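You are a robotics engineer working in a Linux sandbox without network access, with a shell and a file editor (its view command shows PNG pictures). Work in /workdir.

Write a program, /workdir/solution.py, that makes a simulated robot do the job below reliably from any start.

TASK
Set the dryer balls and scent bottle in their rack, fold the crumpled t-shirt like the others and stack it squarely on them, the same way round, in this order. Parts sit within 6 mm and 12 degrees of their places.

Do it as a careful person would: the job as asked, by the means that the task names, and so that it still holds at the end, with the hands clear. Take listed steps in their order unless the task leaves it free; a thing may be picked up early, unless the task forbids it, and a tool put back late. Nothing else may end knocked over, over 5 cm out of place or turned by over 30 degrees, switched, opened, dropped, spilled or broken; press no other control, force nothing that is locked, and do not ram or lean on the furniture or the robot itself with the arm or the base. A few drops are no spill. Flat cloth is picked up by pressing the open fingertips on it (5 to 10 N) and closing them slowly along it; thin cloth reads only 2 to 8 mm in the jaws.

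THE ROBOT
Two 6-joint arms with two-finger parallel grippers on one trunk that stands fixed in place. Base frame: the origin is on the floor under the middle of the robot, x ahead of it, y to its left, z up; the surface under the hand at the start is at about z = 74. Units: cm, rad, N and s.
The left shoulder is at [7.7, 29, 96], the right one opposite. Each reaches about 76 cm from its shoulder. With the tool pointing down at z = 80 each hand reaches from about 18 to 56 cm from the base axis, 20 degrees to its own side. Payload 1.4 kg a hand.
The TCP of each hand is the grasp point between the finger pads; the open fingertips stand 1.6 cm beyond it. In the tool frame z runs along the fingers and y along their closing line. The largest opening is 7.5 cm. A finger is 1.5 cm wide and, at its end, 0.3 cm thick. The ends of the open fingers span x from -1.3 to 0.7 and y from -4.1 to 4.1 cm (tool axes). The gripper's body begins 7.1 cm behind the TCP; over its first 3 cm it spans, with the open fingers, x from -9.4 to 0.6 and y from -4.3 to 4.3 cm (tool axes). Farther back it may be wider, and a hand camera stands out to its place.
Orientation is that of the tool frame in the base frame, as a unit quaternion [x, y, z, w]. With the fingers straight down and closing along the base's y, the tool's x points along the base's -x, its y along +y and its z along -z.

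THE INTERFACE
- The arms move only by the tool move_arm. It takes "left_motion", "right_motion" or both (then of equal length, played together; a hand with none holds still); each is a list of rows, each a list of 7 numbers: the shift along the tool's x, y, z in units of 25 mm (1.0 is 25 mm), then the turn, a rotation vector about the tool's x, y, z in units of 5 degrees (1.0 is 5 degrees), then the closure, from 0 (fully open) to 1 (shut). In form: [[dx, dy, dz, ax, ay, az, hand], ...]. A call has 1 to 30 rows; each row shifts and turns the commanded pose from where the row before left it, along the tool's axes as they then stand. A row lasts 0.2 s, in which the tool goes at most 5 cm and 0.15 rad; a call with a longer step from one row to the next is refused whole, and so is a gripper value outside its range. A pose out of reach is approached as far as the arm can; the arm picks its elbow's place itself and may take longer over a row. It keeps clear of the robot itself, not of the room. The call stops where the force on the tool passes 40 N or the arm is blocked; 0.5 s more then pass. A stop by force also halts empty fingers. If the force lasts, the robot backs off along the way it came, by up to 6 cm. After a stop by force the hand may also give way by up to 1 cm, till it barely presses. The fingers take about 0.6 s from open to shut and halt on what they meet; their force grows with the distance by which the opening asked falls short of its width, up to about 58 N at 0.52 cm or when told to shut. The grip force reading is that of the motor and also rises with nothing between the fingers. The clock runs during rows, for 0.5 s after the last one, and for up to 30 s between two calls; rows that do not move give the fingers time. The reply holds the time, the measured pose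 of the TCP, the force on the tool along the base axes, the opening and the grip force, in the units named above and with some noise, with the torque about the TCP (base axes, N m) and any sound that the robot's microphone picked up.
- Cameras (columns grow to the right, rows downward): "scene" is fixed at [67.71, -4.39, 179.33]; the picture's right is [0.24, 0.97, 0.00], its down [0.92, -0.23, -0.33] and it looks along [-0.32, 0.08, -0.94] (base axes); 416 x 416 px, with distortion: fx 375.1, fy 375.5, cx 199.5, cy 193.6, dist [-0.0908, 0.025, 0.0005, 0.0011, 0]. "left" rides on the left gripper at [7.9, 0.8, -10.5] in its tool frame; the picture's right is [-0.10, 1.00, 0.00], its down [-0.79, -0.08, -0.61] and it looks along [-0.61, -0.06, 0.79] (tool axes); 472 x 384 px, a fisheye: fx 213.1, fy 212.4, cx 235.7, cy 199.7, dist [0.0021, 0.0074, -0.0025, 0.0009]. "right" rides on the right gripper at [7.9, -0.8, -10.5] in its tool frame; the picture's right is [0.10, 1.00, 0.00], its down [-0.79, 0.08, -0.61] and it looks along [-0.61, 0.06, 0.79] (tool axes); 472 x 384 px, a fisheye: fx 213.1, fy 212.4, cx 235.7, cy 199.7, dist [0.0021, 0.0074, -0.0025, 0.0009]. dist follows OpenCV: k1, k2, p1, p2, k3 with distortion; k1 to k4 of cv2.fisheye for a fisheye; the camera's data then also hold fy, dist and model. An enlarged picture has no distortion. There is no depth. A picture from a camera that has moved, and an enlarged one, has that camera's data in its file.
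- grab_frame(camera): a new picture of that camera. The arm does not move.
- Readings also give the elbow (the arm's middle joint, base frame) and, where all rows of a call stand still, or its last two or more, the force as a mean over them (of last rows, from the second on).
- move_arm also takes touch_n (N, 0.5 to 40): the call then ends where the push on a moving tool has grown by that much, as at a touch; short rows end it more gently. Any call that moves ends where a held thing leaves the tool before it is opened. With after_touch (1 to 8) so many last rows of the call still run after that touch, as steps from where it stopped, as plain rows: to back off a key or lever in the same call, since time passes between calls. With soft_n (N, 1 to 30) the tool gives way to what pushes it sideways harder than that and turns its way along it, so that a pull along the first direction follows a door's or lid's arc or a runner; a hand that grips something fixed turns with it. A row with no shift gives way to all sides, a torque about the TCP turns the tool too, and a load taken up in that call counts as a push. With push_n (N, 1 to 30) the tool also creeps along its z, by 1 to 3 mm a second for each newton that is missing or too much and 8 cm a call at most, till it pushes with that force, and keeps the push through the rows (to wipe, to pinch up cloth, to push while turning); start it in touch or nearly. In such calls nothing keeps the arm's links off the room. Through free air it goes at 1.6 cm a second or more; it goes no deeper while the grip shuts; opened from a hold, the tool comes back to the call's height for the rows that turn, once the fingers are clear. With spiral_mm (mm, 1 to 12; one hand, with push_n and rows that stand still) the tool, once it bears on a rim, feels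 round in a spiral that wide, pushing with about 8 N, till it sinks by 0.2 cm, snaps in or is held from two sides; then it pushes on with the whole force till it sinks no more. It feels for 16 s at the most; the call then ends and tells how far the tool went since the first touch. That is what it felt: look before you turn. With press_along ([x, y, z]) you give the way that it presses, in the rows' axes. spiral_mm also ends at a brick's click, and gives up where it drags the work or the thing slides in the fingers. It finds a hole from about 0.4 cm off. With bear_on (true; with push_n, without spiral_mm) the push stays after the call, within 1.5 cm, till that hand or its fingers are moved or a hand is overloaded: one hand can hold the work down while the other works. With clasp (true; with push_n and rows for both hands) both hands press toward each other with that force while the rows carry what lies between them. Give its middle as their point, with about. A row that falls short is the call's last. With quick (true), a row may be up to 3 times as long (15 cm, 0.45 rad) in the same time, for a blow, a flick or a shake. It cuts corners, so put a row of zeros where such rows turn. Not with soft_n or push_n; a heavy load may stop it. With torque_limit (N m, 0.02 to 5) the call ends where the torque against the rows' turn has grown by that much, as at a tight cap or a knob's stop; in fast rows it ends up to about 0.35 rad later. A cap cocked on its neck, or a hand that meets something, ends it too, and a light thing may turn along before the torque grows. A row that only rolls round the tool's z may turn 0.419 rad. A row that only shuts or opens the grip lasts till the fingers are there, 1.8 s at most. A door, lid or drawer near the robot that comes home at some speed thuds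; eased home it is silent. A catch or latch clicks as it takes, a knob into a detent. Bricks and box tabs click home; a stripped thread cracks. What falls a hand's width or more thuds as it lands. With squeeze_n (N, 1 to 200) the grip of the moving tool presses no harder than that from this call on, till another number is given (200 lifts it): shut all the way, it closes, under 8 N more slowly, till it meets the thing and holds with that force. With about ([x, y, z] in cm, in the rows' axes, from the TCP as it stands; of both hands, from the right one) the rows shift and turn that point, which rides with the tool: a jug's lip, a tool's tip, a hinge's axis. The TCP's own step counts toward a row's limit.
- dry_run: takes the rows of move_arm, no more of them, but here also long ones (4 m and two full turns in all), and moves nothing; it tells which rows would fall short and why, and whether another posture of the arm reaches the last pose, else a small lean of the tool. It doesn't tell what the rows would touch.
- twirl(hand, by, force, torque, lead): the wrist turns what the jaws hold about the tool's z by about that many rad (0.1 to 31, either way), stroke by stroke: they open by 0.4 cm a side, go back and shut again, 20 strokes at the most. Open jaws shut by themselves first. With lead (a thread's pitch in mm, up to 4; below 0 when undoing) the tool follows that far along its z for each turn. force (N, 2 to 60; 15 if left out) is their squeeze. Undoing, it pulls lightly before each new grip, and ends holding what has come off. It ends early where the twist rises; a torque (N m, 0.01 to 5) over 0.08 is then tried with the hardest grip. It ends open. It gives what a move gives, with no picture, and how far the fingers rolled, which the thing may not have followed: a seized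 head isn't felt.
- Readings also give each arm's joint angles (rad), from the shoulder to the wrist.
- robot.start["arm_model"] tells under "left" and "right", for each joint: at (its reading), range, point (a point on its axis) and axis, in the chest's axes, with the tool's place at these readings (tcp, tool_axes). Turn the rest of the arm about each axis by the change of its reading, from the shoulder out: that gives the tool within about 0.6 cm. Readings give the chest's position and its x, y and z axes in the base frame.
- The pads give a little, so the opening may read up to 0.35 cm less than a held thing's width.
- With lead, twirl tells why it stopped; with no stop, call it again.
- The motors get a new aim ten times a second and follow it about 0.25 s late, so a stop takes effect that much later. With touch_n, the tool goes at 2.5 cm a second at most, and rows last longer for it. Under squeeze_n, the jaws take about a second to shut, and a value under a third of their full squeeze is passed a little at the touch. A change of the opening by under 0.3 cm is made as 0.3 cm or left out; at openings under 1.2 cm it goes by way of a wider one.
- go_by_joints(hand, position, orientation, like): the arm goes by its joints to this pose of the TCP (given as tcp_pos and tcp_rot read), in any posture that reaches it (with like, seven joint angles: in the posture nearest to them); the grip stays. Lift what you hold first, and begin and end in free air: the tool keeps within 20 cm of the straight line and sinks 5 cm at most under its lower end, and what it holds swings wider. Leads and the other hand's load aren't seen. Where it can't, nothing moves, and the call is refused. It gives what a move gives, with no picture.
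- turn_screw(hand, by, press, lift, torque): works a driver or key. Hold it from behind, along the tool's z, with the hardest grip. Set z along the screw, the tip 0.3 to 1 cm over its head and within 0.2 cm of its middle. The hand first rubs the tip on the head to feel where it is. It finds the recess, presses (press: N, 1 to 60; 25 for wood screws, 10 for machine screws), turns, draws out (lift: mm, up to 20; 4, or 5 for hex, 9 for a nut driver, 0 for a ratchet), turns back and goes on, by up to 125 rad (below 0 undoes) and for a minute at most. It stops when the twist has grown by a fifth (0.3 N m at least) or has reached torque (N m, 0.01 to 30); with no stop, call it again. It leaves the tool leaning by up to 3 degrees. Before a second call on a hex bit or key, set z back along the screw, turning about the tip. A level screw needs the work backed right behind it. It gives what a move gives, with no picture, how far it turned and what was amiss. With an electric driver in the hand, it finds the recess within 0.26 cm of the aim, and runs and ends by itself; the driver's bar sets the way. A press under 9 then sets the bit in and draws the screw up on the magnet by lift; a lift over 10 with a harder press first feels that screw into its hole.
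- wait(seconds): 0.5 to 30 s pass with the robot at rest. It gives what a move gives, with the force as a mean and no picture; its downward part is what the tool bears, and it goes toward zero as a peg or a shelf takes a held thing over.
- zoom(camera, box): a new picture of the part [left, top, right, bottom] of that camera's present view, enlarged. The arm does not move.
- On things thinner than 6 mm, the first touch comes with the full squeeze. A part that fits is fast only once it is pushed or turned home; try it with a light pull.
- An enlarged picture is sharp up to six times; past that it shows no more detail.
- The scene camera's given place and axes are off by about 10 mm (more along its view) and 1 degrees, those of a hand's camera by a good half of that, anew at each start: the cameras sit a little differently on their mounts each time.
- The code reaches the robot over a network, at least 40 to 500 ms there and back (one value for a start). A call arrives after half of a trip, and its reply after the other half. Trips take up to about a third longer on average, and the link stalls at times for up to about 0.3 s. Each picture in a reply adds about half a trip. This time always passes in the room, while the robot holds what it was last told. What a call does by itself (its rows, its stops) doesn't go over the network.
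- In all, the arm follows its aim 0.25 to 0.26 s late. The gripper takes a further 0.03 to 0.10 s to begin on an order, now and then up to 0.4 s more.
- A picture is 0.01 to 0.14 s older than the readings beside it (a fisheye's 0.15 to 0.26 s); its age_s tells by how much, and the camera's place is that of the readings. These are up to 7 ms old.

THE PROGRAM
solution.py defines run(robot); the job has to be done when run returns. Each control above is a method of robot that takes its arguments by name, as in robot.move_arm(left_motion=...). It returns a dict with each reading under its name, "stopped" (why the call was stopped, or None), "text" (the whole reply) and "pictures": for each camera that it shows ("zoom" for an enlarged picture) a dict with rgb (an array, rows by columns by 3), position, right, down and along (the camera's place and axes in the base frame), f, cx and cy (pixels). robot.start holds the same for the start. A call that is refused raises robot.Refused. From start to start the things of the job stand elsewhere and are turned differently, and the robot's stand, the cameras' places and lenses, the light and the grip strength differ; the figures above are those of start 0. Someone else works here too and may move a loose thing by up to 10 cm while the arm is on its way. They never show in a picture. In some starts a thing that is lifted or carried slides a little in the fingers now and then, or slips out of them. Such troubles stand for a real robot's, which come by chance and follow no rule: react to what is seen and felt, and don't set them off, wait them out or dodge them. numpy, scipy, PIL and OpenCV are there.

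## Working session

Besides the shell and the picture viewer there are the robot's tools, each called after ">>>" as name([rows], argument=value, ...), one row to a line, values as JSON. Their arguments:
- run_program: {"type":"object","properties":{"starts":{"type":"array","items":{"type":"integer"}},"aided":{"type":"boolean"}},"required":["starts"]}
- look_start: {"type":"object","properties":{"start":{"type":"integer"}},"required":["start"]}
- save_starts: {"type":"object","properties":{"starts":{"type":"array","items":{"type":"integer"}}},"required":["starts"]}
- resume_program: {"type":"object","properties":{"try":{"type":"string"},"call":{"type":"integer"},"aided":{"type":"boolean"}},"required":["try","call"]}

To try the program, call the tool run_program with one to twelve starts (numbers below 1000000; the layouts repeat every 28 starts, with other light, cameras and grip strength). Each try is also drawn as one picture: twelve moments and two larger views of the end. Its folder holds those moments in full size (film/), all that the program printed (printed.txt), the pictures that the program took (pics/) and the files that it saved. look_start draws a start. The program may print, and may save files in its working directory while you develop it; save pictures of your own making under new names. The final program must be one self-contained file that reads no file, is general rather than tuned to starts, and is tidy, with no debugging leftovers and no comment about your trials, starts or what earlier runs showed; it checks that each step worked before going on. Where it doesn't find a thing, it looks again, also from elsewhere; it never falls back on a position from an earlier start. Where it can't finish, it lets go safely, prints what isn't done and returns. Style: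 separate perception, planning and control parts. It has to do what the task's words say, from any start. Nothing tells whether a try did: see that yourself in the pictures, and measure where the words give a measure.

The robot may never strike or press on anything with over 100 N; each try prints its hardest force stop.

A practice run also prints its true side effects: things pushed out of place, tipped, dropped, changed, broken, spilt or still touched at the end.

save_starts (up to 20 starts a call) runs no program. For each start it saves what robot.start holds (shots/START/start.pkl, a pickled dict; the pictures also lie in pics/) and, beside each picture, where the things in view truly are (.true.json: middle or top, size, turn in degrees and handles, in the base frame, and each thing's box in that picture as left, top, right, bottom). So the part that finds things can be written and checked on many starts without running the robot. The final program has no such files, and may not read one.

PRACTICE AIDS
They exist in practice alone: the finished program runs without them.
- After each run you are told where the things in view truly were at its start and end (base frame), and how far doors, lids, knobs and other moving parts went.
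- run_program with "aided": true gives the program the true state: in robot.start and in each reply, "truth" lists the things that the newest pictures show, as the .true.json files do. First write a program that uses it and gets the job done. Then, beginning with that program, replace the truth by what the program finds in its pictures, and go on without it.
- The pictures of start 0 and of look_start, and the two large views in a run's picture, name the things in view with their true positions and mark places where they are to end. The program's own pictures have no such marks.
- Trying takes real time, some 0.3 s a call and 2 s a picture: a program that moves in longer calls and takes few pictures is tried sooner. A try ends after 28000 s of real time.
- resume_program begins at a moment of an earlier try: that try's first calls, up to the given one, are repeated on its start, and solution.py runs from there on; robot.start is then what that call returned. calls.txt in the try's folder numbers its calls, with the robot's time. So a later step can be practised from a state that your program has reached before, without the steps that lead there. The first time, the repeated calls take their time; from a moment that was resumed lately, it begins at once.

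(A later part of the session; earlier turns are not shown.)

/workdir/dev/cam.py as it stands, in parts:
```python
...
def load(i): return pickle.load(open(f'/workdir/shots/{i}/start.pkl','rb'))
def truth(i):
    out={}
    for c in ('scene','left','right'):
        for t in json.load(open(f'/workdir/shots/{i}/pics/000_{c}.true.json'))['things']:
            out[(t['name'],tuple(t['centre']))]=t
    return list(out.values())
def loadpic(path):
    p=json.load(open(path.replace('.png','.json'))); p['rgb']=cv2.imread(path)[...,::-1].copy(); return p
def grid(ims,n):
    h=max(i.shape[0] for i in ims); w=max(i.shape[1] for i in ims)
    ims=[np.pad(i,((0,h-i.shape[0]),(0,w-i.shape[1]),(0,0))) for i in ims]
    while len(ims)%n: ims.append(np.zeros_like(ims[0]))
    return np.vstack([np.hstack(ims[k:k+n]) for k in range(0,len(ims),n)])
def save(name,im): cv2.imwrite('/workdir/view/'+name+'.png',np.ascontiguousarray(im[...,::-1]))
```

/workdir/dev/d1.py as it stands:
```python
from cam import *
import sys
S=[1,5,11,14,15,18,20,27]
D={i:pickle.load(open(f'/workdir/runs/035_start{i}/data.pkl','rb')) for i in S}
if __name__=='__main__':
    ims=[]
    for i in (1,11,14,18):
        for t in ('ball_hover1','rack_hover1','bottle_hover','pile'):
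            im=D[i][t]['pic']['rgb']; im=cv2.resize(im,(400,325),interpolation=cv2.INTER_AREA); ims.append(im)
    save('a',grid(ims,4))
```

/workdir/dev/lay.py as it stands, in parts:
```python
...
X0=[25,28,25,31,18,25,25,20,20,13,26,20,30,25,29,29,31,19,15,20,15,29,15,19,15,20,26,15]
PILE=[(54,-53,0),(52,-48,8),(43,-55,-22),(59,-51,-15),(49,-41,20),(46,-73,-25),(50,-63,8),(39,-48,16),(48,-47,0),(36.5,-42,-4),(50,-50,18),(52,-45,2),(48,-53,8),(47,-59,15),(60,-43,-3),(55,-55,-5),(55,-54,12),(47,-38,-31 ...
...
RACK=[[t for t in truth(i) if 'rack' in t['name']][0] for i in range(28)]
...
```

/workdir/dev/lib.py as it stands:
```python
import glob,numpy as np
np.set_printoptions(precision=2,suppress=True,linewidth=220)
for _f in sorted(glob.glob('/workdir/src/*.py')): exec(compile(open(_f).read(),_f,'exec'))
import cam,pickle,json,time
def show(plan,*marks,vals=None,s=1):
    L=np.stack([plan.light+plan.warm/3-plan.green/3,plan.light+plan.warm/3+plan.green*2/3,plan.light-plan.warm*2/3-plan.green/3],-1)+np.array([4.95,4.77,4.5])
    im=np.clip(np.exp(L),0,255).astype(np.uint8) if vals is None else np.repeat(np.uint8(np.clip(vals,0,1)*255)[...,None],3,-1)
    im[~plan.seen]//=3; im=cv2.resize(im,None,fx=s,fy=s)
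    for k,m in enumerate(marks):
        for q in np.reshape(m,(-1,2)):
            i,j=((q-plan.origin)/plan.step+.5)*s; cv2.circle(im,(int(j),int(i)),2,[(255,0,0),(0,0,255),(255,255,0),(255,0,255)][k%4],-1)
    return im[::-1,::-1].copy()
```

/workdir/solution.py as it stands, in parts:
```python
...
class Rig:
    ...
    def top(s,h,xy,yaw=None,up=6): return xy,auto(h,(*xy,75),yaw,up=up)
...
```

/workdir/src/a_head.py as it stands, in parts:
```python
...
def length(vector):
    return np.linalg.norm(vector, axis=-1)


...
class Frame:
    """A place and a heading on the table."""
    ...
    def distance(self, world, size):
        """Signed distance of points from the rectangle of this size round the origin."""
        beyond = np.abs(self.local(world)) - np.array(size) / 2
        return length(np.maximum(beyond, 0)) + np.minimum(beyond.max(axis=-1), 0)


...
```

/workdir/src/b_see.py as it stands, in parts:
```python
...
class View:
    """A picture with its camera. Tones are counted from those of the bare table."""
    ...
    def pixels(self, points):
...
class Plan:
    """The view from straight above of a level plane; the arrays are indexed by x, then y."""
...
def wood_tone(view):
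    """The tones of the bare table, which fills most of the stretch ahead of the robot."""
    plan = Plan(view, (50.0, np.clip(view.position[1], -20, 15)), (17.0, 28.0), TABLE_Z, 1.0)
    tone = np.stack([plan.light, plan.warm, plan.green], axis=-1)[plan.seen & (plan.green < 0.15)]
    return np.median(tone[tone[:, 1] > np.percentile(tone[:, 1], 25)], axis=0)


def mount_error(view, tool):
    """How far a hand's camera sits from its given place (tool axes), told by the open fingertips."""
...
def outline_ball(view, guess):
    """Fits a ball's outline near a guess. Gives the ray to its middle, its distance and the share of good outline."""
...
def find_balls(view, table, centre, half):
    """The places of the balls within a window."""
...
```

View /workdir/view/a.png

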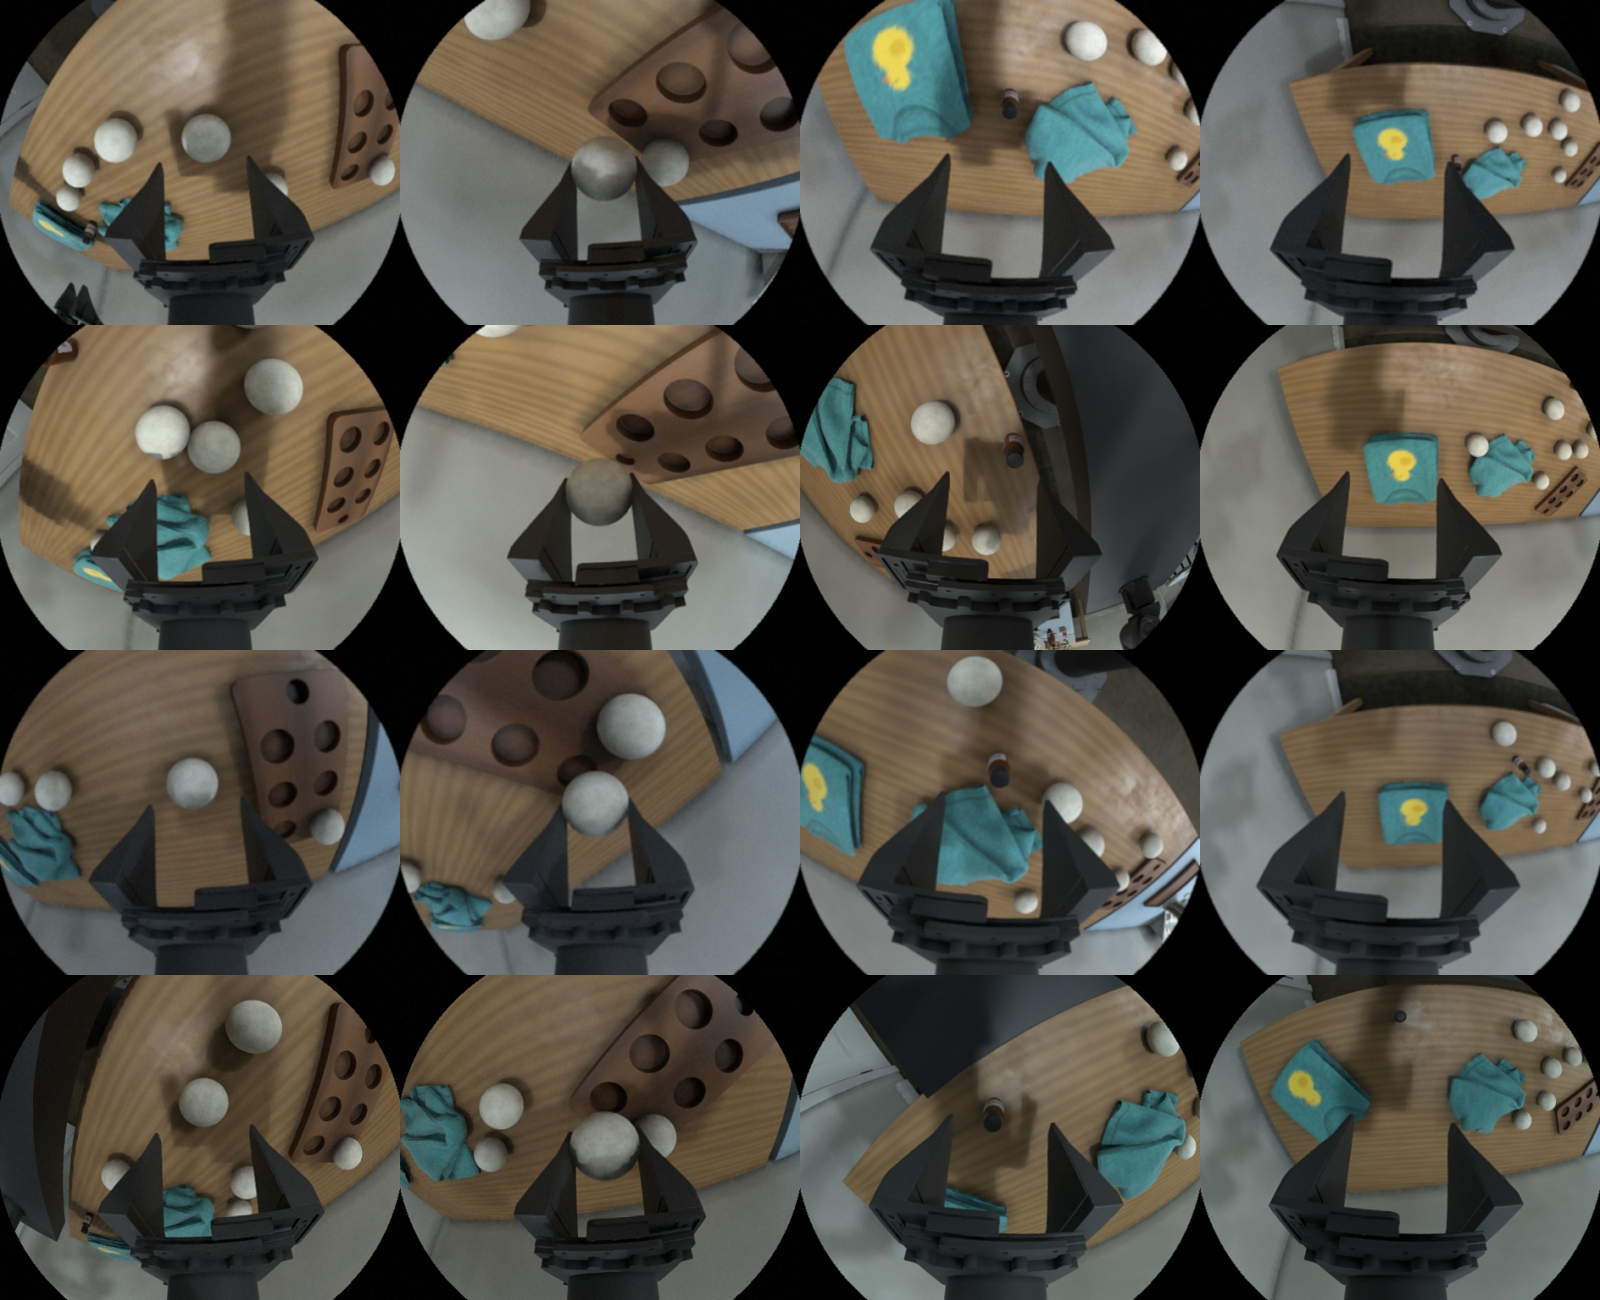

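View /workdir/view/lay.png

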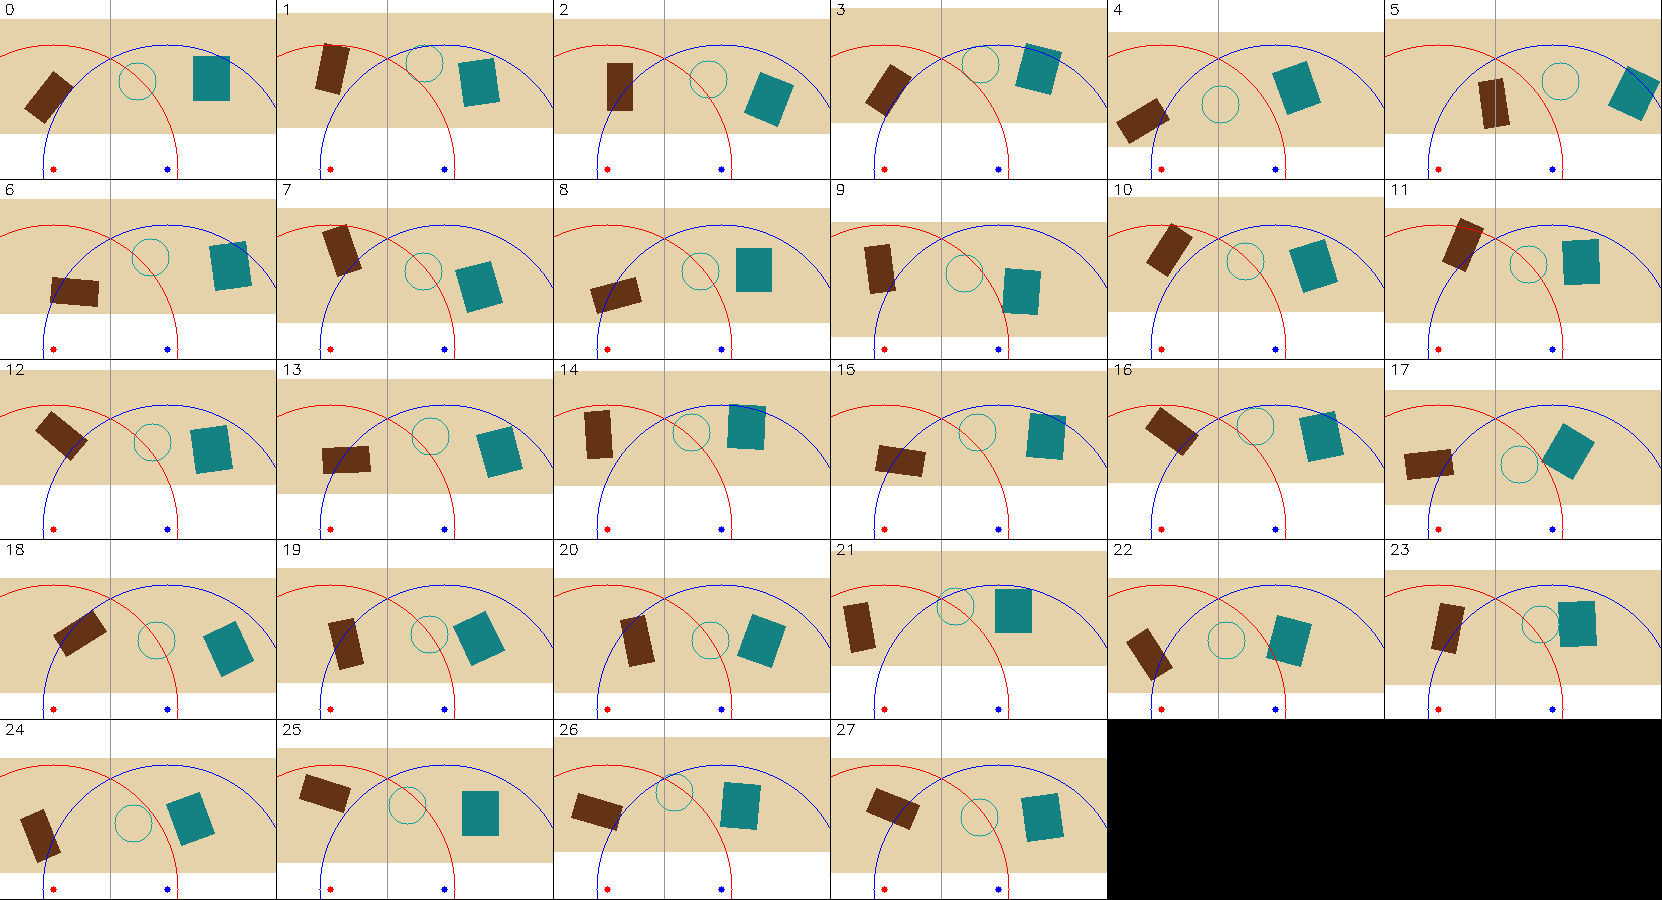

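```bash
cd /workdir/dev; cat > t2.py <<'E'
from lib import *
from d1 import D,S
from lay import X0
from scipy.optimize import least_squares
for i in S:
    d=D[i]; s=cam.load(i)
    ME={}; W={}
    for h in SIDE:
        tool=Pose(np.array(s[h+'_tcp_pos']),Rotation.from_quat(s[h+'_tcp_rot']).as_matrix())
        v=View(s['pictures'][h]); ME[h]=mount_error(v,tool); W[h]=wood_tone(v)
    print(i,ME,W)
    for k in d:
        e=d[k]
        if not isinstance(e,dict) or 'pic' not in e or e['pic'].get('model')!='fisheye': continue
        h=min(SIDE,key=lambda h:length(e['pose'][h][0]-e['pic']['position']))
        tool=Pose(*e['pose'][h]); v=View(e['pic'],W[h]); v.position=v.position+tool.rot@ME[h]; v.tool=tool
        v.opening=e['opening'][h] if isinstance(e['opening'],dict) else e['opening']
        tb=Table(X0[i],X0[i]+60,-90,58)
        TB=np.array([t['centre'] for t in e['truth'] if 'dryer' in t['name'] and t['centre'][2]<77.]).reshape(-1,3)
        B=find_balls(v,tb,tool.pos[:2],np.array([22,22]))
        out=[]
        for b in B:
            if len(TB):
                t=TB[length(TB[:,:2]-b).argmin()]; out.append('(%.0f,%.0f):%.1f,%.1f'%(*(t[:2]-tool.pos[:2]),*(b-t[:2])))
        print('  ',k,h,tool.pos,'nT',len(TB),' '.join(out))
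E
python3 t2.py
```

```text
1 {'left': array([ 1.2 , -0.15, -0.19]), 'right': array([0.25, 0.07, 0.95])} {'left': array([ 4.73,  0.47, -0.17], dtype=float32), 'right': array([ 4.81,  0.45, -0.18], dtype=float32)}
   sl left [ 27.54  24.06 103.38] nT 6 (21,-18):-0.7,0.7
   sr right [ 26.64 -25.64 102.28] nT 6 (18,2):1.3,1.1 (16,12):1.9,1.5
   pile right [ 31.58 -44.98 103.2 ] nT 6 (13,22):2.7,0.2
   bottle_hover right [ 55.67 -33.28  93.7 ] nT 6 (-13,20):4.6,1.5 (-11,10):4.6,1.0
   ball_hover0 left [33.15 -2.71 84.05] nT 6 (0,-0):0.2,-0.4 (15,9):1.0,-0.9 (9,-10):0.0,-0.9
   rack_hover0 left [68.17 30.76 82.94] nT 5 
   rack_down0 left [68.49 30.69 78.38] nT 5 (-7,-21):13.1,22.8
   rack_after0 left [68.07 30.53 85.1 ] nT 5 (-7,-21):8.3,21.5
   ball_hover1 left [47.71  6.12 83.43] nT 5 (1,-0):0.1,0.0 (-5,-9):-0.0,0.5 (-6,-19):-0.4,1.2
   rack_hover1 left [66.55 23.87 82.82] nT 4 (-6,-14):-0.7,1.3 (-6,-14):7.8,21.6 (-6,-14):17.1,15.3
   rack_down1 left [67.01 23.93 78.66] nT 4 (-6,-14):8.2,14.7
   rack_after1 left [66.66 24.09 85.31] nT 4 (-6,-14):0.1,0.8 (-6,-14):6.9,15.0 (-6,-14):9.0,22.4
5 {'left': array([ 1.34,  0.38, -1.38]), 'right': array([ 0.02, -0.75, -0.26])} {'left': array([ 4.55,  0.53, -0.24], dtype=float32), 'right': array([ 4.48,  0.49, -0.21], dtype=float32)}
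   sl left [ 27.04  35.96 102.99] nT 6 
   sr right [ 25.32 -33.09 102.86] nT 6 (12,-15):-0.8,-0.2 (7,18):-1.3,-0.6 (21,17):-1.8,-0.6 (5,8):-1.1,-0.5
   pile right [ 31.62 -44.82 103.67] nT 6 (5,-3):-1.0,-0.3 (-1,19):-1.1,-0.6
   bottle_hover right [ 38.39 -36.57  86.4 ] nT 6 (-1,-11):-0.1,0.0 (-8,11):-0.4,-0.4 (-6,22):-0.7,-0.8 (8,21):-1.2,-0.8 (22,22):-2.1,-0.1
   ball_hover0 left [ 32.88 -14.41  83.54] nT 6 (-1,-0):-0.0,-2.0 (13,-1):1.3,-2.3
   rack_hover0 left [50.53 -0.76 83.7 ] nT 5 (-4,-15):1.1,-2.4
   rack_down0 left [50.6  -1.13 79.71] nT 5 (-4,-15):1.0,-3.2 (10,-14):3.5,-4.0 (10,-4):-7.7,2.4
   rack_after0 left [50.01 -0.81 85.65] nT 5 (11,-5):-10.2,2.3 (-4,-15):0.8,-2.6 (11,-14):2.4,-2.9 (11,-5):2.2,-2.3
   ball_hover1 left [ 31.17 -25.29  83.19] nT 5 (-1,-0):0.1,-3.6 (15,10):1.3,-1.6
   rack_hover1 left [49.54  5.59 83.65] nT 4 (-3,-21):1.1,-1.6 (11,-11):2.5,-2.1 (11,-11):-10.1,2.4
   rack_down1 left [49.22  5.59 79.32] nT 4 (-3,-21):0.9,-1.9 (12,-11):-9.8,9.5
   rack_after1 left [48.51  5.8  85.79] nT 4 (12,-11):-11.2,9.6 (12,-11):-10.1,2.5 (-2,-22):1.0,-1.7 (12,-11):2.1,-1.9
11 {'left': array([ 0.28,  0.17, -0.14]), 'right': array([ 0.38,  0.44, -0.57])} {'left': array([ 4.71,  0.53, -0.2 ], dtype=float32), 'right': array([ 4.7 ,  0.55, -0.21], dtype=float32)}
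   sl left [ 27.2   26.39 103.26] nT 6 (14,-24):-4.6,2.0 (5,-12):3.6,-1.8 (5,-12):-3.4,1.2 (14,-24):5.7,-0.2
   sr right [ 26.07 -27.56 102.97] nT 6 (4,20):1.7,0.1 (17,1):1.1,-0.7
   pile right [ 31.77 -45.04 103.64] nT 6 (11,18):2.2,-1.2
   bottle_hover right [22.75 -0.6  86.12] nT 6 (9,15):0.5,1.6 (7,-7):-1.2,0.9 (19,3):-0.3,0.6
   ball_hover0 left [29.56 -7.55 84.25] nT 6 (13,-19):-1.4,4.4 (3,3):-1.8,-0.9 (12,10):1.4,2.1 (24,7):0.3,1.8
   rack_hover0 left [67.01 18.11 82.09] nT 6 
   rack_down0 left [66.47 18.76 77.78] nT 6 
   rack_after0 left [66.06 18.73 85.13] nT 6 
   ball_hover1 left [41.28  2.45 83.18] nT 6 (-1,9):0.7,1.9 (0,0):0.2,1.6 (-5,-2):0.1,1.7 (12,-3):-1.0,1.6
   rack_hover1 left [64.12 11.67 82.75] nT 5 
   rack_down1 left [63.74 12.44 77.19] nT 5 
   rack_after1 left [63.56 12.49 84.81] nT 5 (-10,-13):10.0,13.7
14 {'left': array([ 0.31,  0.35, -0.15]), 'right': array([-0.88,  0.45,  0.79])} {'left': array([ 4.36,  0.41, -0.16], dtype=float32), 'right': array([ 4.63,  0.42, -0.16], dtype=float32)}
   sl left [ 29.75  26.92 101.57] nT 6 (12,-7):1.1,-0.6 (18,-23):2.0,-0.7
   sr right [ 25.66 -18.26 103.51] nT 6 (9,-3):1.4,0.4 (18,12):1.5,1.0 (22,22):1.3,1.2
   pile right [ 31.7  -44.8  102.95] nT 6 (3,23):-0.2,-2.5
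   bottle_hover right [ 42.83 -15.25  85.95] nT 6 (-8,-6):0.7,0.5 (0,9):0.4,0.5
   ball_hover0 left [41.59 20.27 84.1 ] nT 6 (-0,-0):-0.2,-0.6 (12,1):-0.1,-0.6 (6,-16):0.6,-1.2
   rack_hover0 left [64.79 39.08 83.52] nT 5 
   rack_down0 left [64.53 38.84 78.97] nT 5 (-11,-17):13.8,18.2
   rack_after0 left [63.79 38.76 85.07] nT 5 (-11,-17):13.1,18.0
   ball_hover1 left [52.78 21.84 83.01] nT 5 (0,-0):0.1,-0.5 (-5,-18):0.6,-0.9 (0,-0):12.0,17.6
   rack_hover1 left [64.66 32.2  82.22] nT 4 (3,-29):-1.8,35.3
   rack_down1 left [65.11 32.05 80.  ] nT 4 (2,-29):-1.3,35.4 (2,-29):0.5,27.8
   rack_after1 left [64.77 32.02 87.  ] nT 4 (3,-29):-1.8,35.0 (3,-29):-1.2,27.9
15 {'left': array([-0.6 , -0.67,  0.24]), 'right': array([-0.06, -0.1 , -0.3 ])} {'left': array([ 4.65,  0.69, -0.27], dtype=float32), 'right': array([ 4.74,  0.76, -0.31], dtype=float32)}
   sl left [ 27.61  25.64 103.41] nT 6 (7,-22):1.9,-1.0
   sr right [ 28.17 -29.47 103.25] nT 6 (12,11):0.4,0.2 (13,1):0.2,0.2
   pile right [ 31.38 -44.94 103.22] nT 6 (10,17):0.6,-0.3
   bottle_hover right [ 38.07 -38.03  86.02] nT 6 (3,10):0.1,-0.0 (2,20):0.2,-0.1
   ball_hover0 left [33.99  3.62 84.31] nT 6 (0,0):-0.9,-0.6 (10,-6):-0.4,0.3 (26,17):-4.4,0.6
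   rack_hover0 left [43.88 12.12 83.11] nT 5 (16,9):-2.4,0.9
   rack_down0 left [44.14 12.36 77.95] nT 5 (10,-9):-9.9,9.1 (16,9):-2.5,1.0
   rack_after0 left [43.63 12.82 86.  ] nT 5 (11,-10):-10.7,9.4 (16,8):-2.1,1.1 (11,-10):0.1,0.6
   ball_hover1 left [44.05 -3.16 84.66] nT 5 (0,0):-0.8,-0.7 (10,6):-1.9,0.1 (-4,-15):0.6,-2.5
   rack_hover1 left [44.88 18.6  83.11] nT 4 (15,2):-1.4,1.1
   rack_down1 left [45.   19.09 77.98] nT 4 (15,2):-1.5,1.5 (15,2):-14.7,-2.5
   rack_after1 left [44.48 19.49 85.95] nT 4 (16,2):-15.4,-2.4 (16,2):-1.2,1.0 (10,-17):-10.1,8.9
18 {'left': array([ 0.48, -0.36, -0.01]), 'right': array([-0.94, -0.05,  0.18])} {'left': array([ 4.32,  0.52, -0.2 ], dtype=float32), 'right': array([ 4.6 ,  0.44, -0.14], dtype=float32)}
   sl left [ 27.19  25.63 103.4 ] nT 6 (2,-22):0.5,0.4 (1,-13):0.2,0.3
   sr right [ 29.3  -29.41 103.32] nT 6 (19,18):3.3,2.1 (-4,14):1.9,-0.4
   pile right [ 30.46 -44.88 103.17] nT 6 
   bottle_hover right [ 20.45 -42.1   86.04] nT 6 
   ball_hover0 left [33.52 -4.77 84.3 ] nT 6 (10,1):-0.4,0.0 (-0,-0):-0.3,-0.3 (-9,-10):0.1,-0.5 (-4,8):-0.4,-0.4
   rack_hover0 left [53.09 10.6  82.89] nT 5 (-10,-15):0.6,-0.6 (-4,-22):1.0,-0.5
   rack_down0 left [53.6  10.51 77.95] nT 5 (-10,-15):0.6,-0.6 (-10,-15):11.7,14.1 (-5,-22):1.0,-0.6
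   rack_after0 left [53.33 10.74 85.71] nT 5 (-10,-15):10.6,14.7 (-10,-15):0.6,-0.7 (-5,-23):1.0,-0.6
   ball_hover1 left [29.39  3.04 83.98] nT 5 (-1,10):-0.5,-0.3 (0,0):-0.2,-0.1 (-4,-18):0.4,0.0 (14,-7):-0.3,0.5 (14,-7):10.5,15.6
   rack_hover1 left [47.51  6.92 82.95] nT 4 (-4,-11):0.3,0.1 (-4,-11):10.2,15.2 (1,-19):0.5,0.4
   rack_down1 left [47.66  7.03 78.22] nT 4 (-4,-11):0.4,-0.1 (1,-19):0.7,0.1
   rack_after1 left [47.28  7.29 85.45] nT 4 (-4,-11):0.5,-0.4 (-4,-11):4.9,11.4 (2,-19):0.8,-0.3 (-4,-11):10.7,15.3
20 {'left': array([-0.29, -0.79, -0.21]), 'right': array([-0.42,  0.46,  0.78])} {'left': array([ 4.62,  0.55, -0.2 ], dtype=float32), 'right': array([ 4.57,  0.67, -0.27], dtype=float32)}
   sl left [ 25.58  21.01 102.49] nT 6 (14,-23):-2.4,2.0 (23,-21):-3.1,2.1 (-3,-11):-1.5,1.3
   sr right [ 28.89 -28.31 103.35] nT 6 (-3,21):0.7,-0.5 (-1,13):0.5,-0.5 (-7,-0):0.2,-0.3
   pile right [ 31.33 -44.71 102.86] nT 6 (-10,16):1.0,-1.2
   bottle_hover right [ 31.32 -30.89  85.71] nT 6 (-4,16):0.4,-0.7 (-10,2):0.4,0.0 (-6,23):0.7,-1.2 (-10,2):5.9,0.4
   ball_hover0 left [25.49 -7.58 84.25] nT 6 (0,0):0.3,1.2 (2,-8):0.1,1.7 (14,6):-0.1,1.1 (23,8):-0.5,0.9
   rack_hover0 left [46.87 11.93 83.1 ] nT 5 (2,-12):-0.4,1.2 (-7,-14):-0.0,1.0
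   rack_down0 left [47.52 12.08 78.11] nT 5 (1,-12):-0.8,11.3 (-8,-14):0.2,0.4
   rack_after0 left [47.07 12.32 85.69] nT 5 (2,-12):0.1,0.3 (2,-12):-1.2,12.0 (-7,-14):-0.2,-0.2
   ball_hover1 left [39.23 -2.14 84.03] nT 5 (10,3):-0.2,0.9 (0,0):0.2,0.8 (-12,-13):0.3,1.1 (10,3):-0.7,13.0
   rack_hover1 left [45.73 18.86 83.09] nT 4 (3,-18):-0.9,1.8 (3,-18):-0.9,16.9
   rack_down1 left [45.87 18.79 78.19] nT 4 (3,-18):-2.4,18.0
   rack_after1 left [45.23 19.01 85.82] nT 4 (4,-19):-3.1,18.4 (4,-19):-0.8,0.8 (4,-19):-1.9,11.7
27 {'left': array([ 0.83,  0.19, -0.6 ]), 'right': array([-0.1 ,  0.06, -0.  ])} {'left': array([ 4.52,  0.51, -0.2 ], dtype=float32), 'right': array([ 4.5 ,  0.51, -0.18], dtype=float32)}
   sl left [ 28.82  21.6  101.8 ] nT 6 (3,8):1.0,-1.1 (14,-16):0.4,-1.9 (-3,-18):-0.1,-0.9 (22,-20):0.7,-2.6
   sr right [ 28.38 -21.64 103.4 ] nT 6 (-0,17):-1.0,-0.1 (23,23):-1.4,0.2 (-8,-0):-0.6,-0.2
   pile right [ 31.15 -44.85 103.14] nT 6 (-11,23):-0.6,-0.6
   bottle_hover right [ 29.52 -25.16  85.41] nT 6 (-1,20):-0.8,-0.3 (-9,3):-0.2,-0.1
   ball_hover0 left [27.77 -5.31 84.17] nT 6 (0,0):-0.5,-1.6 (15,10):-0.3,-2.4 (-2,9):-0.1,-1.6 (-7,-17):-1.4,-2.0 (24,7):-0.1,-2.8
   rack_hover0 left [52.84 28.88 82.92] nT 5 (-21,1):26.4,0.8
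   rack_down0 left [53.57 28.63 78.56] nT 5 (-22,1):24.1,-0.2
   rack_after0 left [53.16 28.61 85.99] nT 5 (-21,1):22.5,-1.3
   ball_hover1 left [42.14  5.18 83.96] nT 5 (-17,-2):0.5,-0.2 (1,-0):0.1,-1.2 (9,-4):0.2,-1.8 (-10,24):22.9,-2.5
   rack_hover1 left [50.38 22.39 82.95] nT 4 (1,-21):-0.5,-0.4
   rack_down1 left [50.87 22.33 77.97] nT 4 (0,-21):-0.5,-0.6
   rack_after1 left [50.45 22.3  85.9 ] nT 4 (-19,7):19.6,-7.2 (-19,7):0.8,0.2 (1,-21):-0.4,-0.9 (-19,7):22.4,-1.0
```

```bash
cd /workdir/dev; cat > t3.py <<'E'
from lib import *
from d1 import D,S
ims=[]
for i in S:
    d=D[i]; s=cam.load(i); h='left'
    tool=Pose(np.array(s[h+'_tcp_pos']),Rotation.from_quat(s[h+'_tcp_rot']).as_matrix())
    ME=mount_error(View(s['pictures'][h]),tool); out=[ME]
    for k in ('sl','ball_hover0','ball_hover1'):
        e=d[k]; tool=Pose(*e['pose'][h]); out.append(mount_error(View(e['pic']),tool))
    print(i,*out)
    for k in ('rack_hover0','rack_hover1'):
        e=d[k]; tool=Pose(*e['pose'][h]); t=min((np.array(t['centre']) for t in e['truth'] if 'dryer' in t['name']),key=lambda c:length(c-tool.pos))
        v=View(e['pic'],wood_tone(View(s['pictures'][h]))); v.position=v.position+tool.rot@ME
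        ray,dist,good=outline_ball(v,tool.pos+tool.rot@(0,0,.7))
        print('    held truth',(t-tool.pos)@tool.rot,'seen',(v.position+ray*dist-tool.pos)@tool.rot,good)
    e=d['ball_hover0']; tool=Pose(*e['pose'][h]); v=View(e['pic']); im=e['pic']['rgb'].copy()
    for me,c in ((0*ME,(255,0,0)),(ME,(0,255,0))):
        v=View(e['pic']); v.position=v.position+tool.rot@me
        for sg in (-1,1):
            u=v.pixels(tool.pos+tool.rot@(FINGER_APEX*(1,sg,1))); cv2.circle(im,tuple(np.int32(u)),2,c,-1)
        for t in e['truth']:
            if 'dryer' in t['name']: cv2.circle(im,tuple(np.int32(v.pixels(t['centre']))),2,c,-1)
    ims.append(im[:330,40:440])
cam.save('a',cam.grid(ims,4))
E
python3 t3.py
```

```text
1 [ 1.2  -0.15 -0.19] [ 1.25 -0.23 -0.06] [ 1.3  -0.17 -0.36] [ 1.32 -0.2  -0.72]
    held truth [-0.11  0.1  -0.17] seen [-0.39 -0.14  0.48] 0.5777777777777777
    held truth [0.44 0.4  0.95] seen [ 1.25  0.52 -0.01] 0.4888888888888889
5 [ 1.34  0.38 -1.38] [ 1.4   0.3  -1.12] [ 1.35  0.38 -1.18] [ 1.3   0.27 -1.38]
    held truth [0.68 0.8  1.36] seen [0.34 0.27 0.6 ] 0.6222222222222222
    held truth [0.14 0.43 1.26] seen [-0.06  0.08  0.74] 0.6888888888888889
11 [ 0.28  0.17 -0.14] [0.32 0.09 0.02] [ 0.34  0.09 -0.11] [ 0.31  0.14 -0.08]
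    held truth [ 20.38 -12.    -1.56] seen [0.06 0.54 1.05] 0.2
    held truth [ 0.5  -0.13 -0.86] seen [0.46 0.28 1.17] 0.5111111111111111
14 [ 0.31  0.35 -0.15] [0.32 0.37 0.02] [ 0.07  0.38 -0.46] [ 0.22  0.44 -0.75]
    held truth [ 0.59 -0.04  1.04] seen [ 0.24 -0.02  0.17] 0.6222222222222222
    held truth [ 0.51 -0.5   1.9 ] seen [ 0.7  -0.    1.15] 0.7111111111111111
15 [-0.6  -0.67  0.24] [-0.65 -0.61  0.67] [-0.55 -0.62  0.46] [-0.4  -0.58  0.49]
    held truth [0.18 0.4  0.31] seen [ 0.68 -0.08  0.01] 0.9555555555555556
    held truth [-0.04  0.38 -0.09] seen [ 0.49 -0.03 -0.37] 0.9111111111111111
18 [ 0.48 -0.36 -0.01] [ 0.68 -0.29 -0.3 ] [ 0.47 -0.4   0.14] [ 0.42 -0.41 -0.05]
    held truth [-0.11  0.03  0.02] seen [ 0.14 -0.05  0.7 ] 0.5555555555555556
    held truth [-0.26  0.06  0.37] seen [-0.03 -0.03  0.18] 0.8222222222222222
20 [-0.29 -0.79 -0.21] [-0.3  -0.86 -0.07] [-0.15 -0.77 -0.34] [-0.27 -0.75 -0.28]
    held truth [ 0.08 -0.56  0.3 ] seen [ 0.44 -0.    0.03] 0.8666666666666667
    held truth [-0.05 -0.51  0.49] seen [ 0.3  -0.08  0.21] 0.9555555555555556
27 [ 0.83  0.19 -0.6 ] [ 0.9   0.11 -0.49] [ 0.93  0.16 -0.49] [ 0.83  0.12 -0.5 ]
    held truth [-0.71  0.05  0.37] seen [-0.52  0.02  0.02] 0.9333333333333333
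    held truth [-0.32  0.2   0.05] seen [ 0.01  0.06 -0.35] 0.9111111111111111
```

View /workdir/view/a.png

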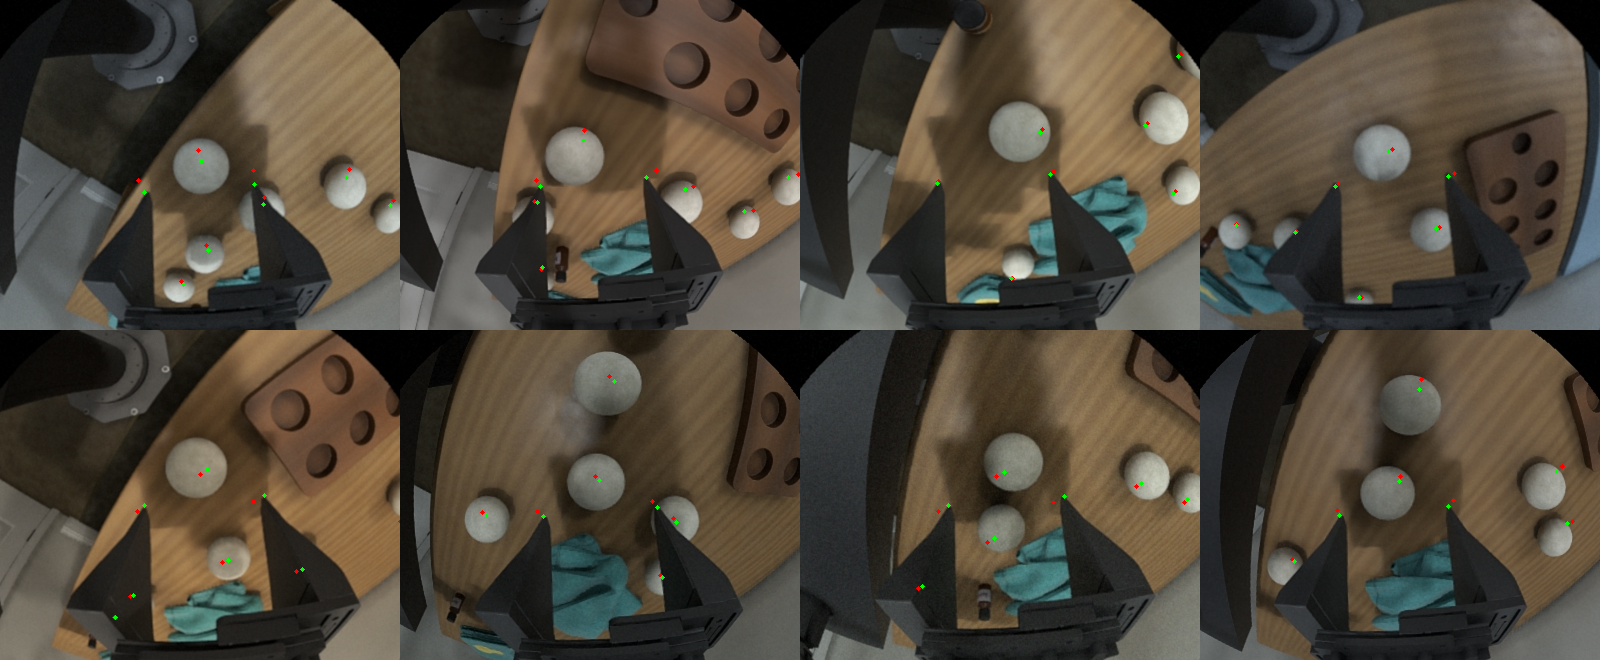

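```bash
cd /workdir/dev; for r in ../runs/02[1-8]* ../runs/03[1-4]*; do echo $r $(ls $r/pics/*.png | xargs -n1 basename | sed 's/.png//' | grep -v '^000' | tr '\n' ' ' | cut -c1-260); done; grep -h -i "bottle" ../runs/021_*/log.txt | cut -c1-250 | tail -12; ls ../runs/021_start0
```

```text
../runs/021_start0 002_right 006_right
../runs/021_start11 002_right 006_right
../runs/021_start14 002_right 006_right 010_right 012_right 017_right
../runs/021_start8 002_right 006_right
../runs/022_start14 234_zoom 235_scene 239_right 241_right 242_zoom 244_right 245_zoom 248_right 249_zoom 253_right 255_zoom
../runs/023_start14 234_zoom 235_scene 239_right 241_right 243_right 246_right 250_right 252_zoom
../runs/024_start14 234_zoom 235_scene 240_right 242_right 244_right 247_right 249_right 253_zoom
../runs/025_start14 102_scene 112_zoom
../runs/026_start14 114_zoom 115_scene 119_left 120_right
../runs/027_start14 115_zoom 116_scene 122_left 123_zoom 125_left 126_right 131_zoom
../runs/028_start14 132_zoom 133_scene 142_zoom 151_zoom 161_zoom
../runs/031_start14 115_zoom 116_scene 127_zoom 136_zoom 154_zoom
../runs/032_start14 155_zoom 156_scene 160_left 162_left 163_zoom 166_left 167_right 171_zoom
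../runs/033_start14 156_zoom 157_scene 161_left 163_left 164_zoom
../runs/034_start14 156_zoom 157_scene 161_left 163_left 164_zoom 167_left 168_right 172_zoom
calls.txt
film
film.png
log.txt
pics
printed.txt
solution.py
```

```bash
cd /workdir/dev; cat > t4.py <<'E'
from lib import *
L=[('025','102_scene'),('027','115_zoom'),('027','131_zoom'),('028','142_zoom'),('028','161_zoom'),('031','127_zoom'),('031','154_zoom'),('034','172_zoom')]
ims=[]
for r,n in L:
    p=cam.loadpic(glob.glob(f'/workdir/runs/{r}*/pics/{n}.png')[0]); p['position']=np.array(p['position'])+(.7,-2,0)
    im=cam.top(p,74.3,(24,82),(-32,26),6.8); im=(255*(im/255.)**.8).astype(np.uint8); cv2.putText(im,r+' '+n,(5,15),0,.5,(255,255,0)); ims.append(im)
cam.save('a',cam.grid(ims,4))
E
python3 t4.py; grep -h -i "held" ../runs/005_*/log.txt | cut -c1-250 | tail -3; ls ../runs | head; cat ../runs/025*/solution.py | tail -22
```

```text
held {'name': 'wool dryer ball', 'centre': [52.3, 30.4, 82.3], 'size': [5.2, 5.0, 5.2], 'yaw': 179.0, 'tilt': 49, 'foot_top_z': [78.0, 86.7]} [ 0.61 -0.62  0.46]
held {'name': 'scent bottle', 'centre': [36.4, 4.4, 81.2], 'size': [2.4, 2.4, 6.4], 'yaw': 50.0, 'tilt': 2, 'foot_top_z': [77.9, 84.4]} [ 0.48 -0.84 -0.53]
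held {'name': 'scent bottle', 'centre': [46.7, 34.3, 81.9], 'size': [2.4, 2.4, 6.4], 'yaw': 94.0, 'tilt': 1, 'foot_top_z': [78.7, 85.1]} [ 0.67 -0.01 -0.18]
003_start11
004_start0
005_start14
006_start14
007_start14
008_start14
009_start14
010_start14
011_start14
012_start14
    raise ValueError(('unreachable',h,p))
def tip(h,p,R,grip=None,up=0):
    S=fit(h,np.array(p)+(0,0,1),R,up); return (np.array(p,float)-S@(-.3,0,1.6),S,grip)
def observer(h,eye,at):
    # hand pose that puts its camera at eye looking at 'at'
    s=SIGN[h]; eye=np.array(eye,float); d=np.array(at)-eye; d/=np.linalg.norm(d)
    ca=np.array([-.61,-.06*s,.79]); ca/=np.linalg.norm(ca); best=None
    R0=Rotation.align_vectors([d],[ca])[0].as_matrix()
    for a in range(0,360,10):
        R=Rotation.from_rotvec(d*np.radians(a)).as_matrix()@R0; p=eye-R@(7.9,.8*s,-10.5)
        if ok(h,p,R) and p[2]>80:
            q=ik(h,p,R); c=abs(q[5])+abs(q[4]-1.57)
            if best is None or c<best[0]: best=(c,p,R)
    return best[1],best[2]
def run(robot):
    g=Rig(robot)
    g.pinch({'left':g.top('left',(52.3,-4.3),-20),'right':g.top('right',(47.5,-16.7),0)},opening=3.)
    g.both((52,-8,14,85),(48,-4,24,105),(40,-2,33,117),(34,-2,35,117))
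    g.both((35,-2,34,112),(50,-2,34,90),(62,-2,34,81),(70,-2,34,79))
    g.move(left=[(None,None,.6,1)],right=[(None,None,.6,1)])
    g.park('left','right')
    g.shirt('free',(52,-2,75),28)
```

View /workdir/view/a.png

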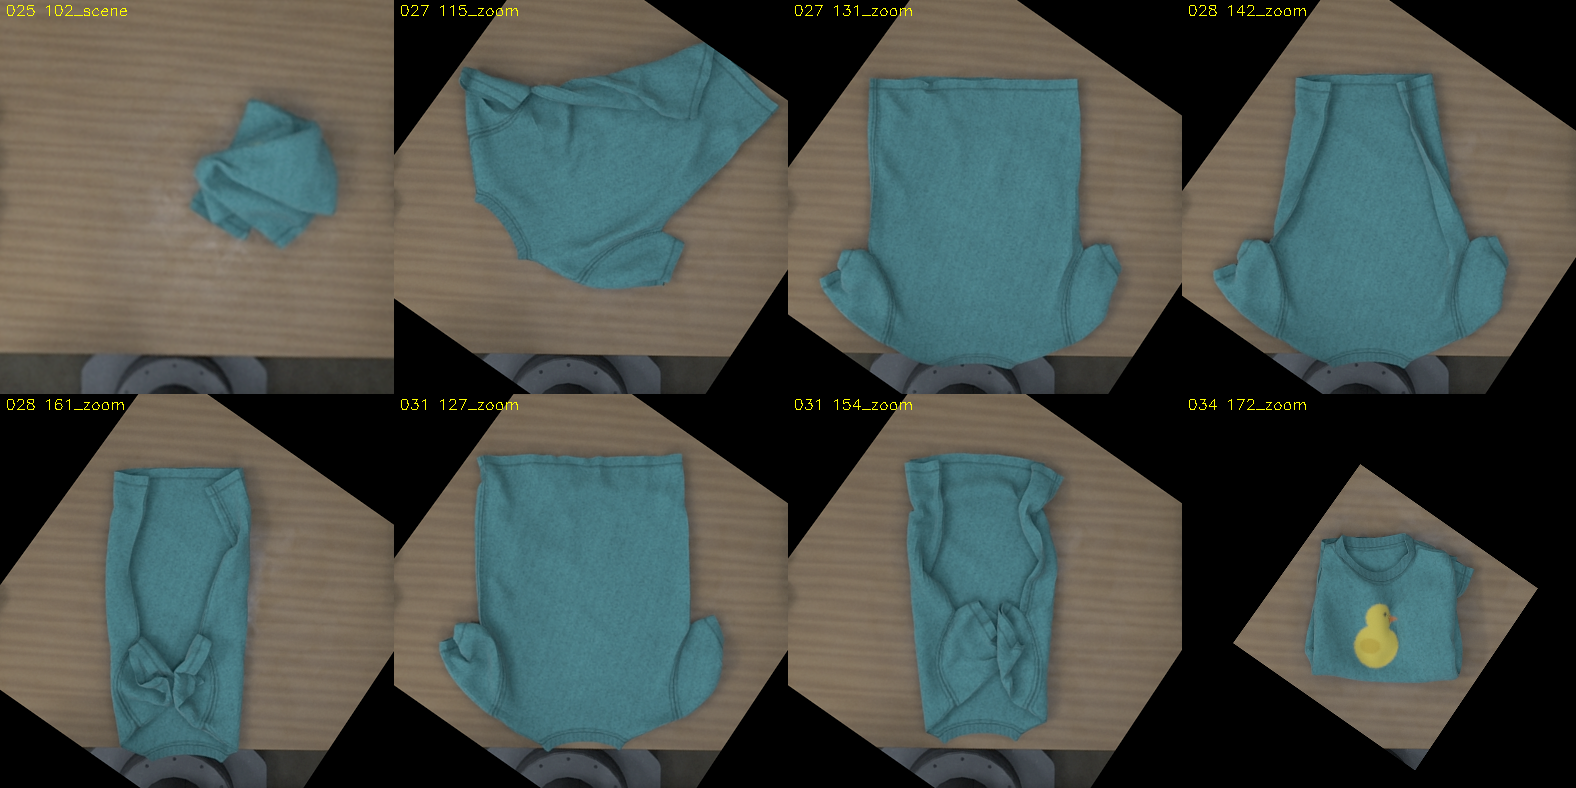

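```bash
cd /workdir/dev; cat > t5.py <<'E'
from lib import *
from lay import X0,RACK,PILE
for i in (0,28,1,29,2,30,3,31):
    p=cam.load(i)['pictures']['scene']; print(i,np.array(p['position']),np.array(p['along']),p['f'],[t['centre'][:2] for t in cam.truth(i) if 'bottle' in t['name'] or 'rack' in t['name']])
for i in range(32):
    s=cam.load(i); p=s['pictures']['scene']; v=View(p,wood_tone(View(p))); r=RACK[i%28]; f=Frame(r['centre'],r['yaw'])
    pl=Plan(v,f.origin,20,RACK_Z,.3); d=f.distance(pl.xy,RACK_SIZE); T=np.stack([pl.light,pl.warm,pl.green],-1)
    big=Plan(v,(X0[i%28]+22,-5),(20,45),74,1.); pp=Plan(v,PILE[i%28][:2],12,78,1.)
    print(i,'in',np.median(T[(d<-1.5)&pl.seen],0),'out',np.median(T[(d>2.5)&(d<5)&pl.seen],0),'seen rack %.2f work %.2f pile %.2f'%(pl.seen[d<0].mean(),big.seen.mean(),pp.seen.mean()))
E
python3 t5.py
```

```text
0 [ 67.71  -4.39 179.33] [-0.32  0.08 -0.94] 375.1 [[43.7, 32.5], [36.9, -5.1]]
28 [ 60.65  14.62 182.54] [-0.25 -0.09 -0.96] 408.7 [[43.7, 32.5], [36.9, -5.1]]
1 [ 64.87  30.38 179.87] [-0.2  -0.23 -0.95] 375.5 [[59.0, 29.1], [55.1, -32.2]]
29 [ 50.09   9.42 186.75] [-0.06 -0.05 -1.  ] 394.9 [[59.0, 29.1], [55.1, -32.2]]
2 [ 71.41   7.08 174.15] [-0.33 -0.11 -0.94] 380.1 [[49.5, 23.3], [37.2, -28.9]]
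30 [ 70.51   7.9  174.34] [-0.32 -0.11 -0.94] 378.6 [[49.5, 23.3], [37.2, -28.9]]
3 [ 71.82  12.84 175.91] [-0.36 -0.09 -0.93] 447.0 [[47.7, 28.1], [42.5, -20.4]]
31 [ 60.2 -11.6 216. ] [-0.14  0.15 -0.98] 531.3 [[47.7, 28.1], [42.5, -20.4]]
0 in [-0.3  -0.04 -0.04] out [-0.02  0.03 -0.01] seen rack 1.00 work 1.00 pile 0.60
1 in [-0.23 -0.13  0.01] out [-0.03  0.02 -0.01] seen rack 1.00 work 1.00 pile 1.00
2 in [-0.25 -0.05 -0.03] out [ 0.01  0.04 -0.01] seen rack 1.00 work 1.00 pile 0.80
3 in [-0.24 -0.06 -0.03] out [0.06 0.03 0.  ] seen rack 1.00 work 0.91 pile 0.03
4 in [-0.64 -0.42  0.19] out [-0.11 -0.02  0.  ] seen rack 1.00 work 0.96 pile 0.66
5 in [-0.26 -0.17  0.02] out [-0. -0.  0.] seen rack 1.00 work 0.97 pile 0.48
6 in [-0.43 -0.04 -0.03] out [-0.02 -0.    0.01] seen rack 1.00 work 1.00 pile 0.76
7 in [-0.29 -0.09 -0.01] out [-0.01  0.02 -0.  ] seen rack 1.00 work 1.00 pile 1.00
8 in [-0.54 -0.04 -0.03] out [-0.11 -0.01  0.01] seen rack 1.00 work 1.00 pile 0.63
9 in [-0.37 -0.05 -0.03] out [-0.04  0.03 -0.  ] seen rack 1.00 work 1.00 pile 1.00
10 in [-0.31 -0.02 -0.05] out [-0.03  0.05 -0.01] seen rack 1.00 work 0.90 pile 0.23
11 in [-0.22 -0.16  0.02] out [0.01 0.   0.  ] seen rack 1.00 work 1.00 pile 1.00
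12 in [-0.27 -0.05 -0.03] out [ 0.    0.02 -0.  ] seen rack 1.00 work 1.00 pile 0.84
13 in [-0.22 -0.06 -0.03] out [ 0.04  0.02 -0.  ] seen rack 1.00 work 1.00 pile 0.35
14 in [-0.25 -0.06 -0.03] out [ 0.01  0.01 -0.  ] seen rack 1.00 work 1.00 pile 1.00
15 in [-0.38 -0.01 -0.06] out [-0.03  0.03 -0.01] seen rack 1.00 work 0.96 pile 0.23
16 in [-0.23 -0.07 -0.02] out [ 0.04  0.02 -0.  ] seen rack 1.00 work 1.00 pile 0.83
17 in [-0.6  -0.05 -0.03] out [-0.04  0.03 -0.01] seen rack 1.00 work 0.98 pile 0.81
18 in [-0.39 -0.09 -0.01] out [-0.05 -0.01  0.  ] seen rack 1.00 work 1.00 pile 0.50
19 in [-0.56 -0.01 -0.05] out [-0.03  0.02 -0.  ] seen rack 1.00 work 0.95 pile 0.36
20 in [-0.33 -0.13 -0.  ] out [-0.02 -0.01  0.01] seen rack 1.00 work 1.00 pile 0.88
21 in [-0.35 -0.03 -0.04] out [-0.02  0.04 -0.01] seen rack 1.00 work 0.78 pile 0.08
22 in [-0.59 -0.03 -0.04] out [-0.04  0.02 -0.  ] seen rack 1.00 work 0.97 pile 0.85
23 in [-0.29 -0.04 -0.04] out [-0.02  0.03 -0.01] seen rack 1.00 work 1.00 pile 0.87
24 in [-0.51 -0.41  0.17] out [-0.01  0.01 -0.  ] seen rack 1.00 work 0.98 pile 0.70
25 in [-0.35 -0.06 -0.03] out [-0.11  0.03 -0.01] seen rack 1.00 work 1.00 pile 0.83
26 in [-0.38 -0.04 -0.04] out [-0.03  0.03 -0.  ] seen rack 1.00 work 0.91 pile 0.46
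27 in [-0.22 -0.11 -0.01] out [0. 0. 0.] seen rack 1.00 work 1.00 pile 0.43
28 in [-0.3  -0.04 -0.04] out [0.01 0.02 0.  ] seen rack 1.00 work 0.97 pile 0.19
29 in [-0.32 -0.03 -0.04] out [ 0.    0.05 -0.01] seen rack 1.00 work 1.00 pile 0.96
30 in [-0.27 -0.04 -0.03] out [-0.02  0.05 -0.01] seen rack 1.00 work 1.00 pile 0.82
31 in [-0.31 -0.01 -0.05] out [-0.08  0.03 -0.01] seen rack 1.00 work 0.98 pile 0.48
```

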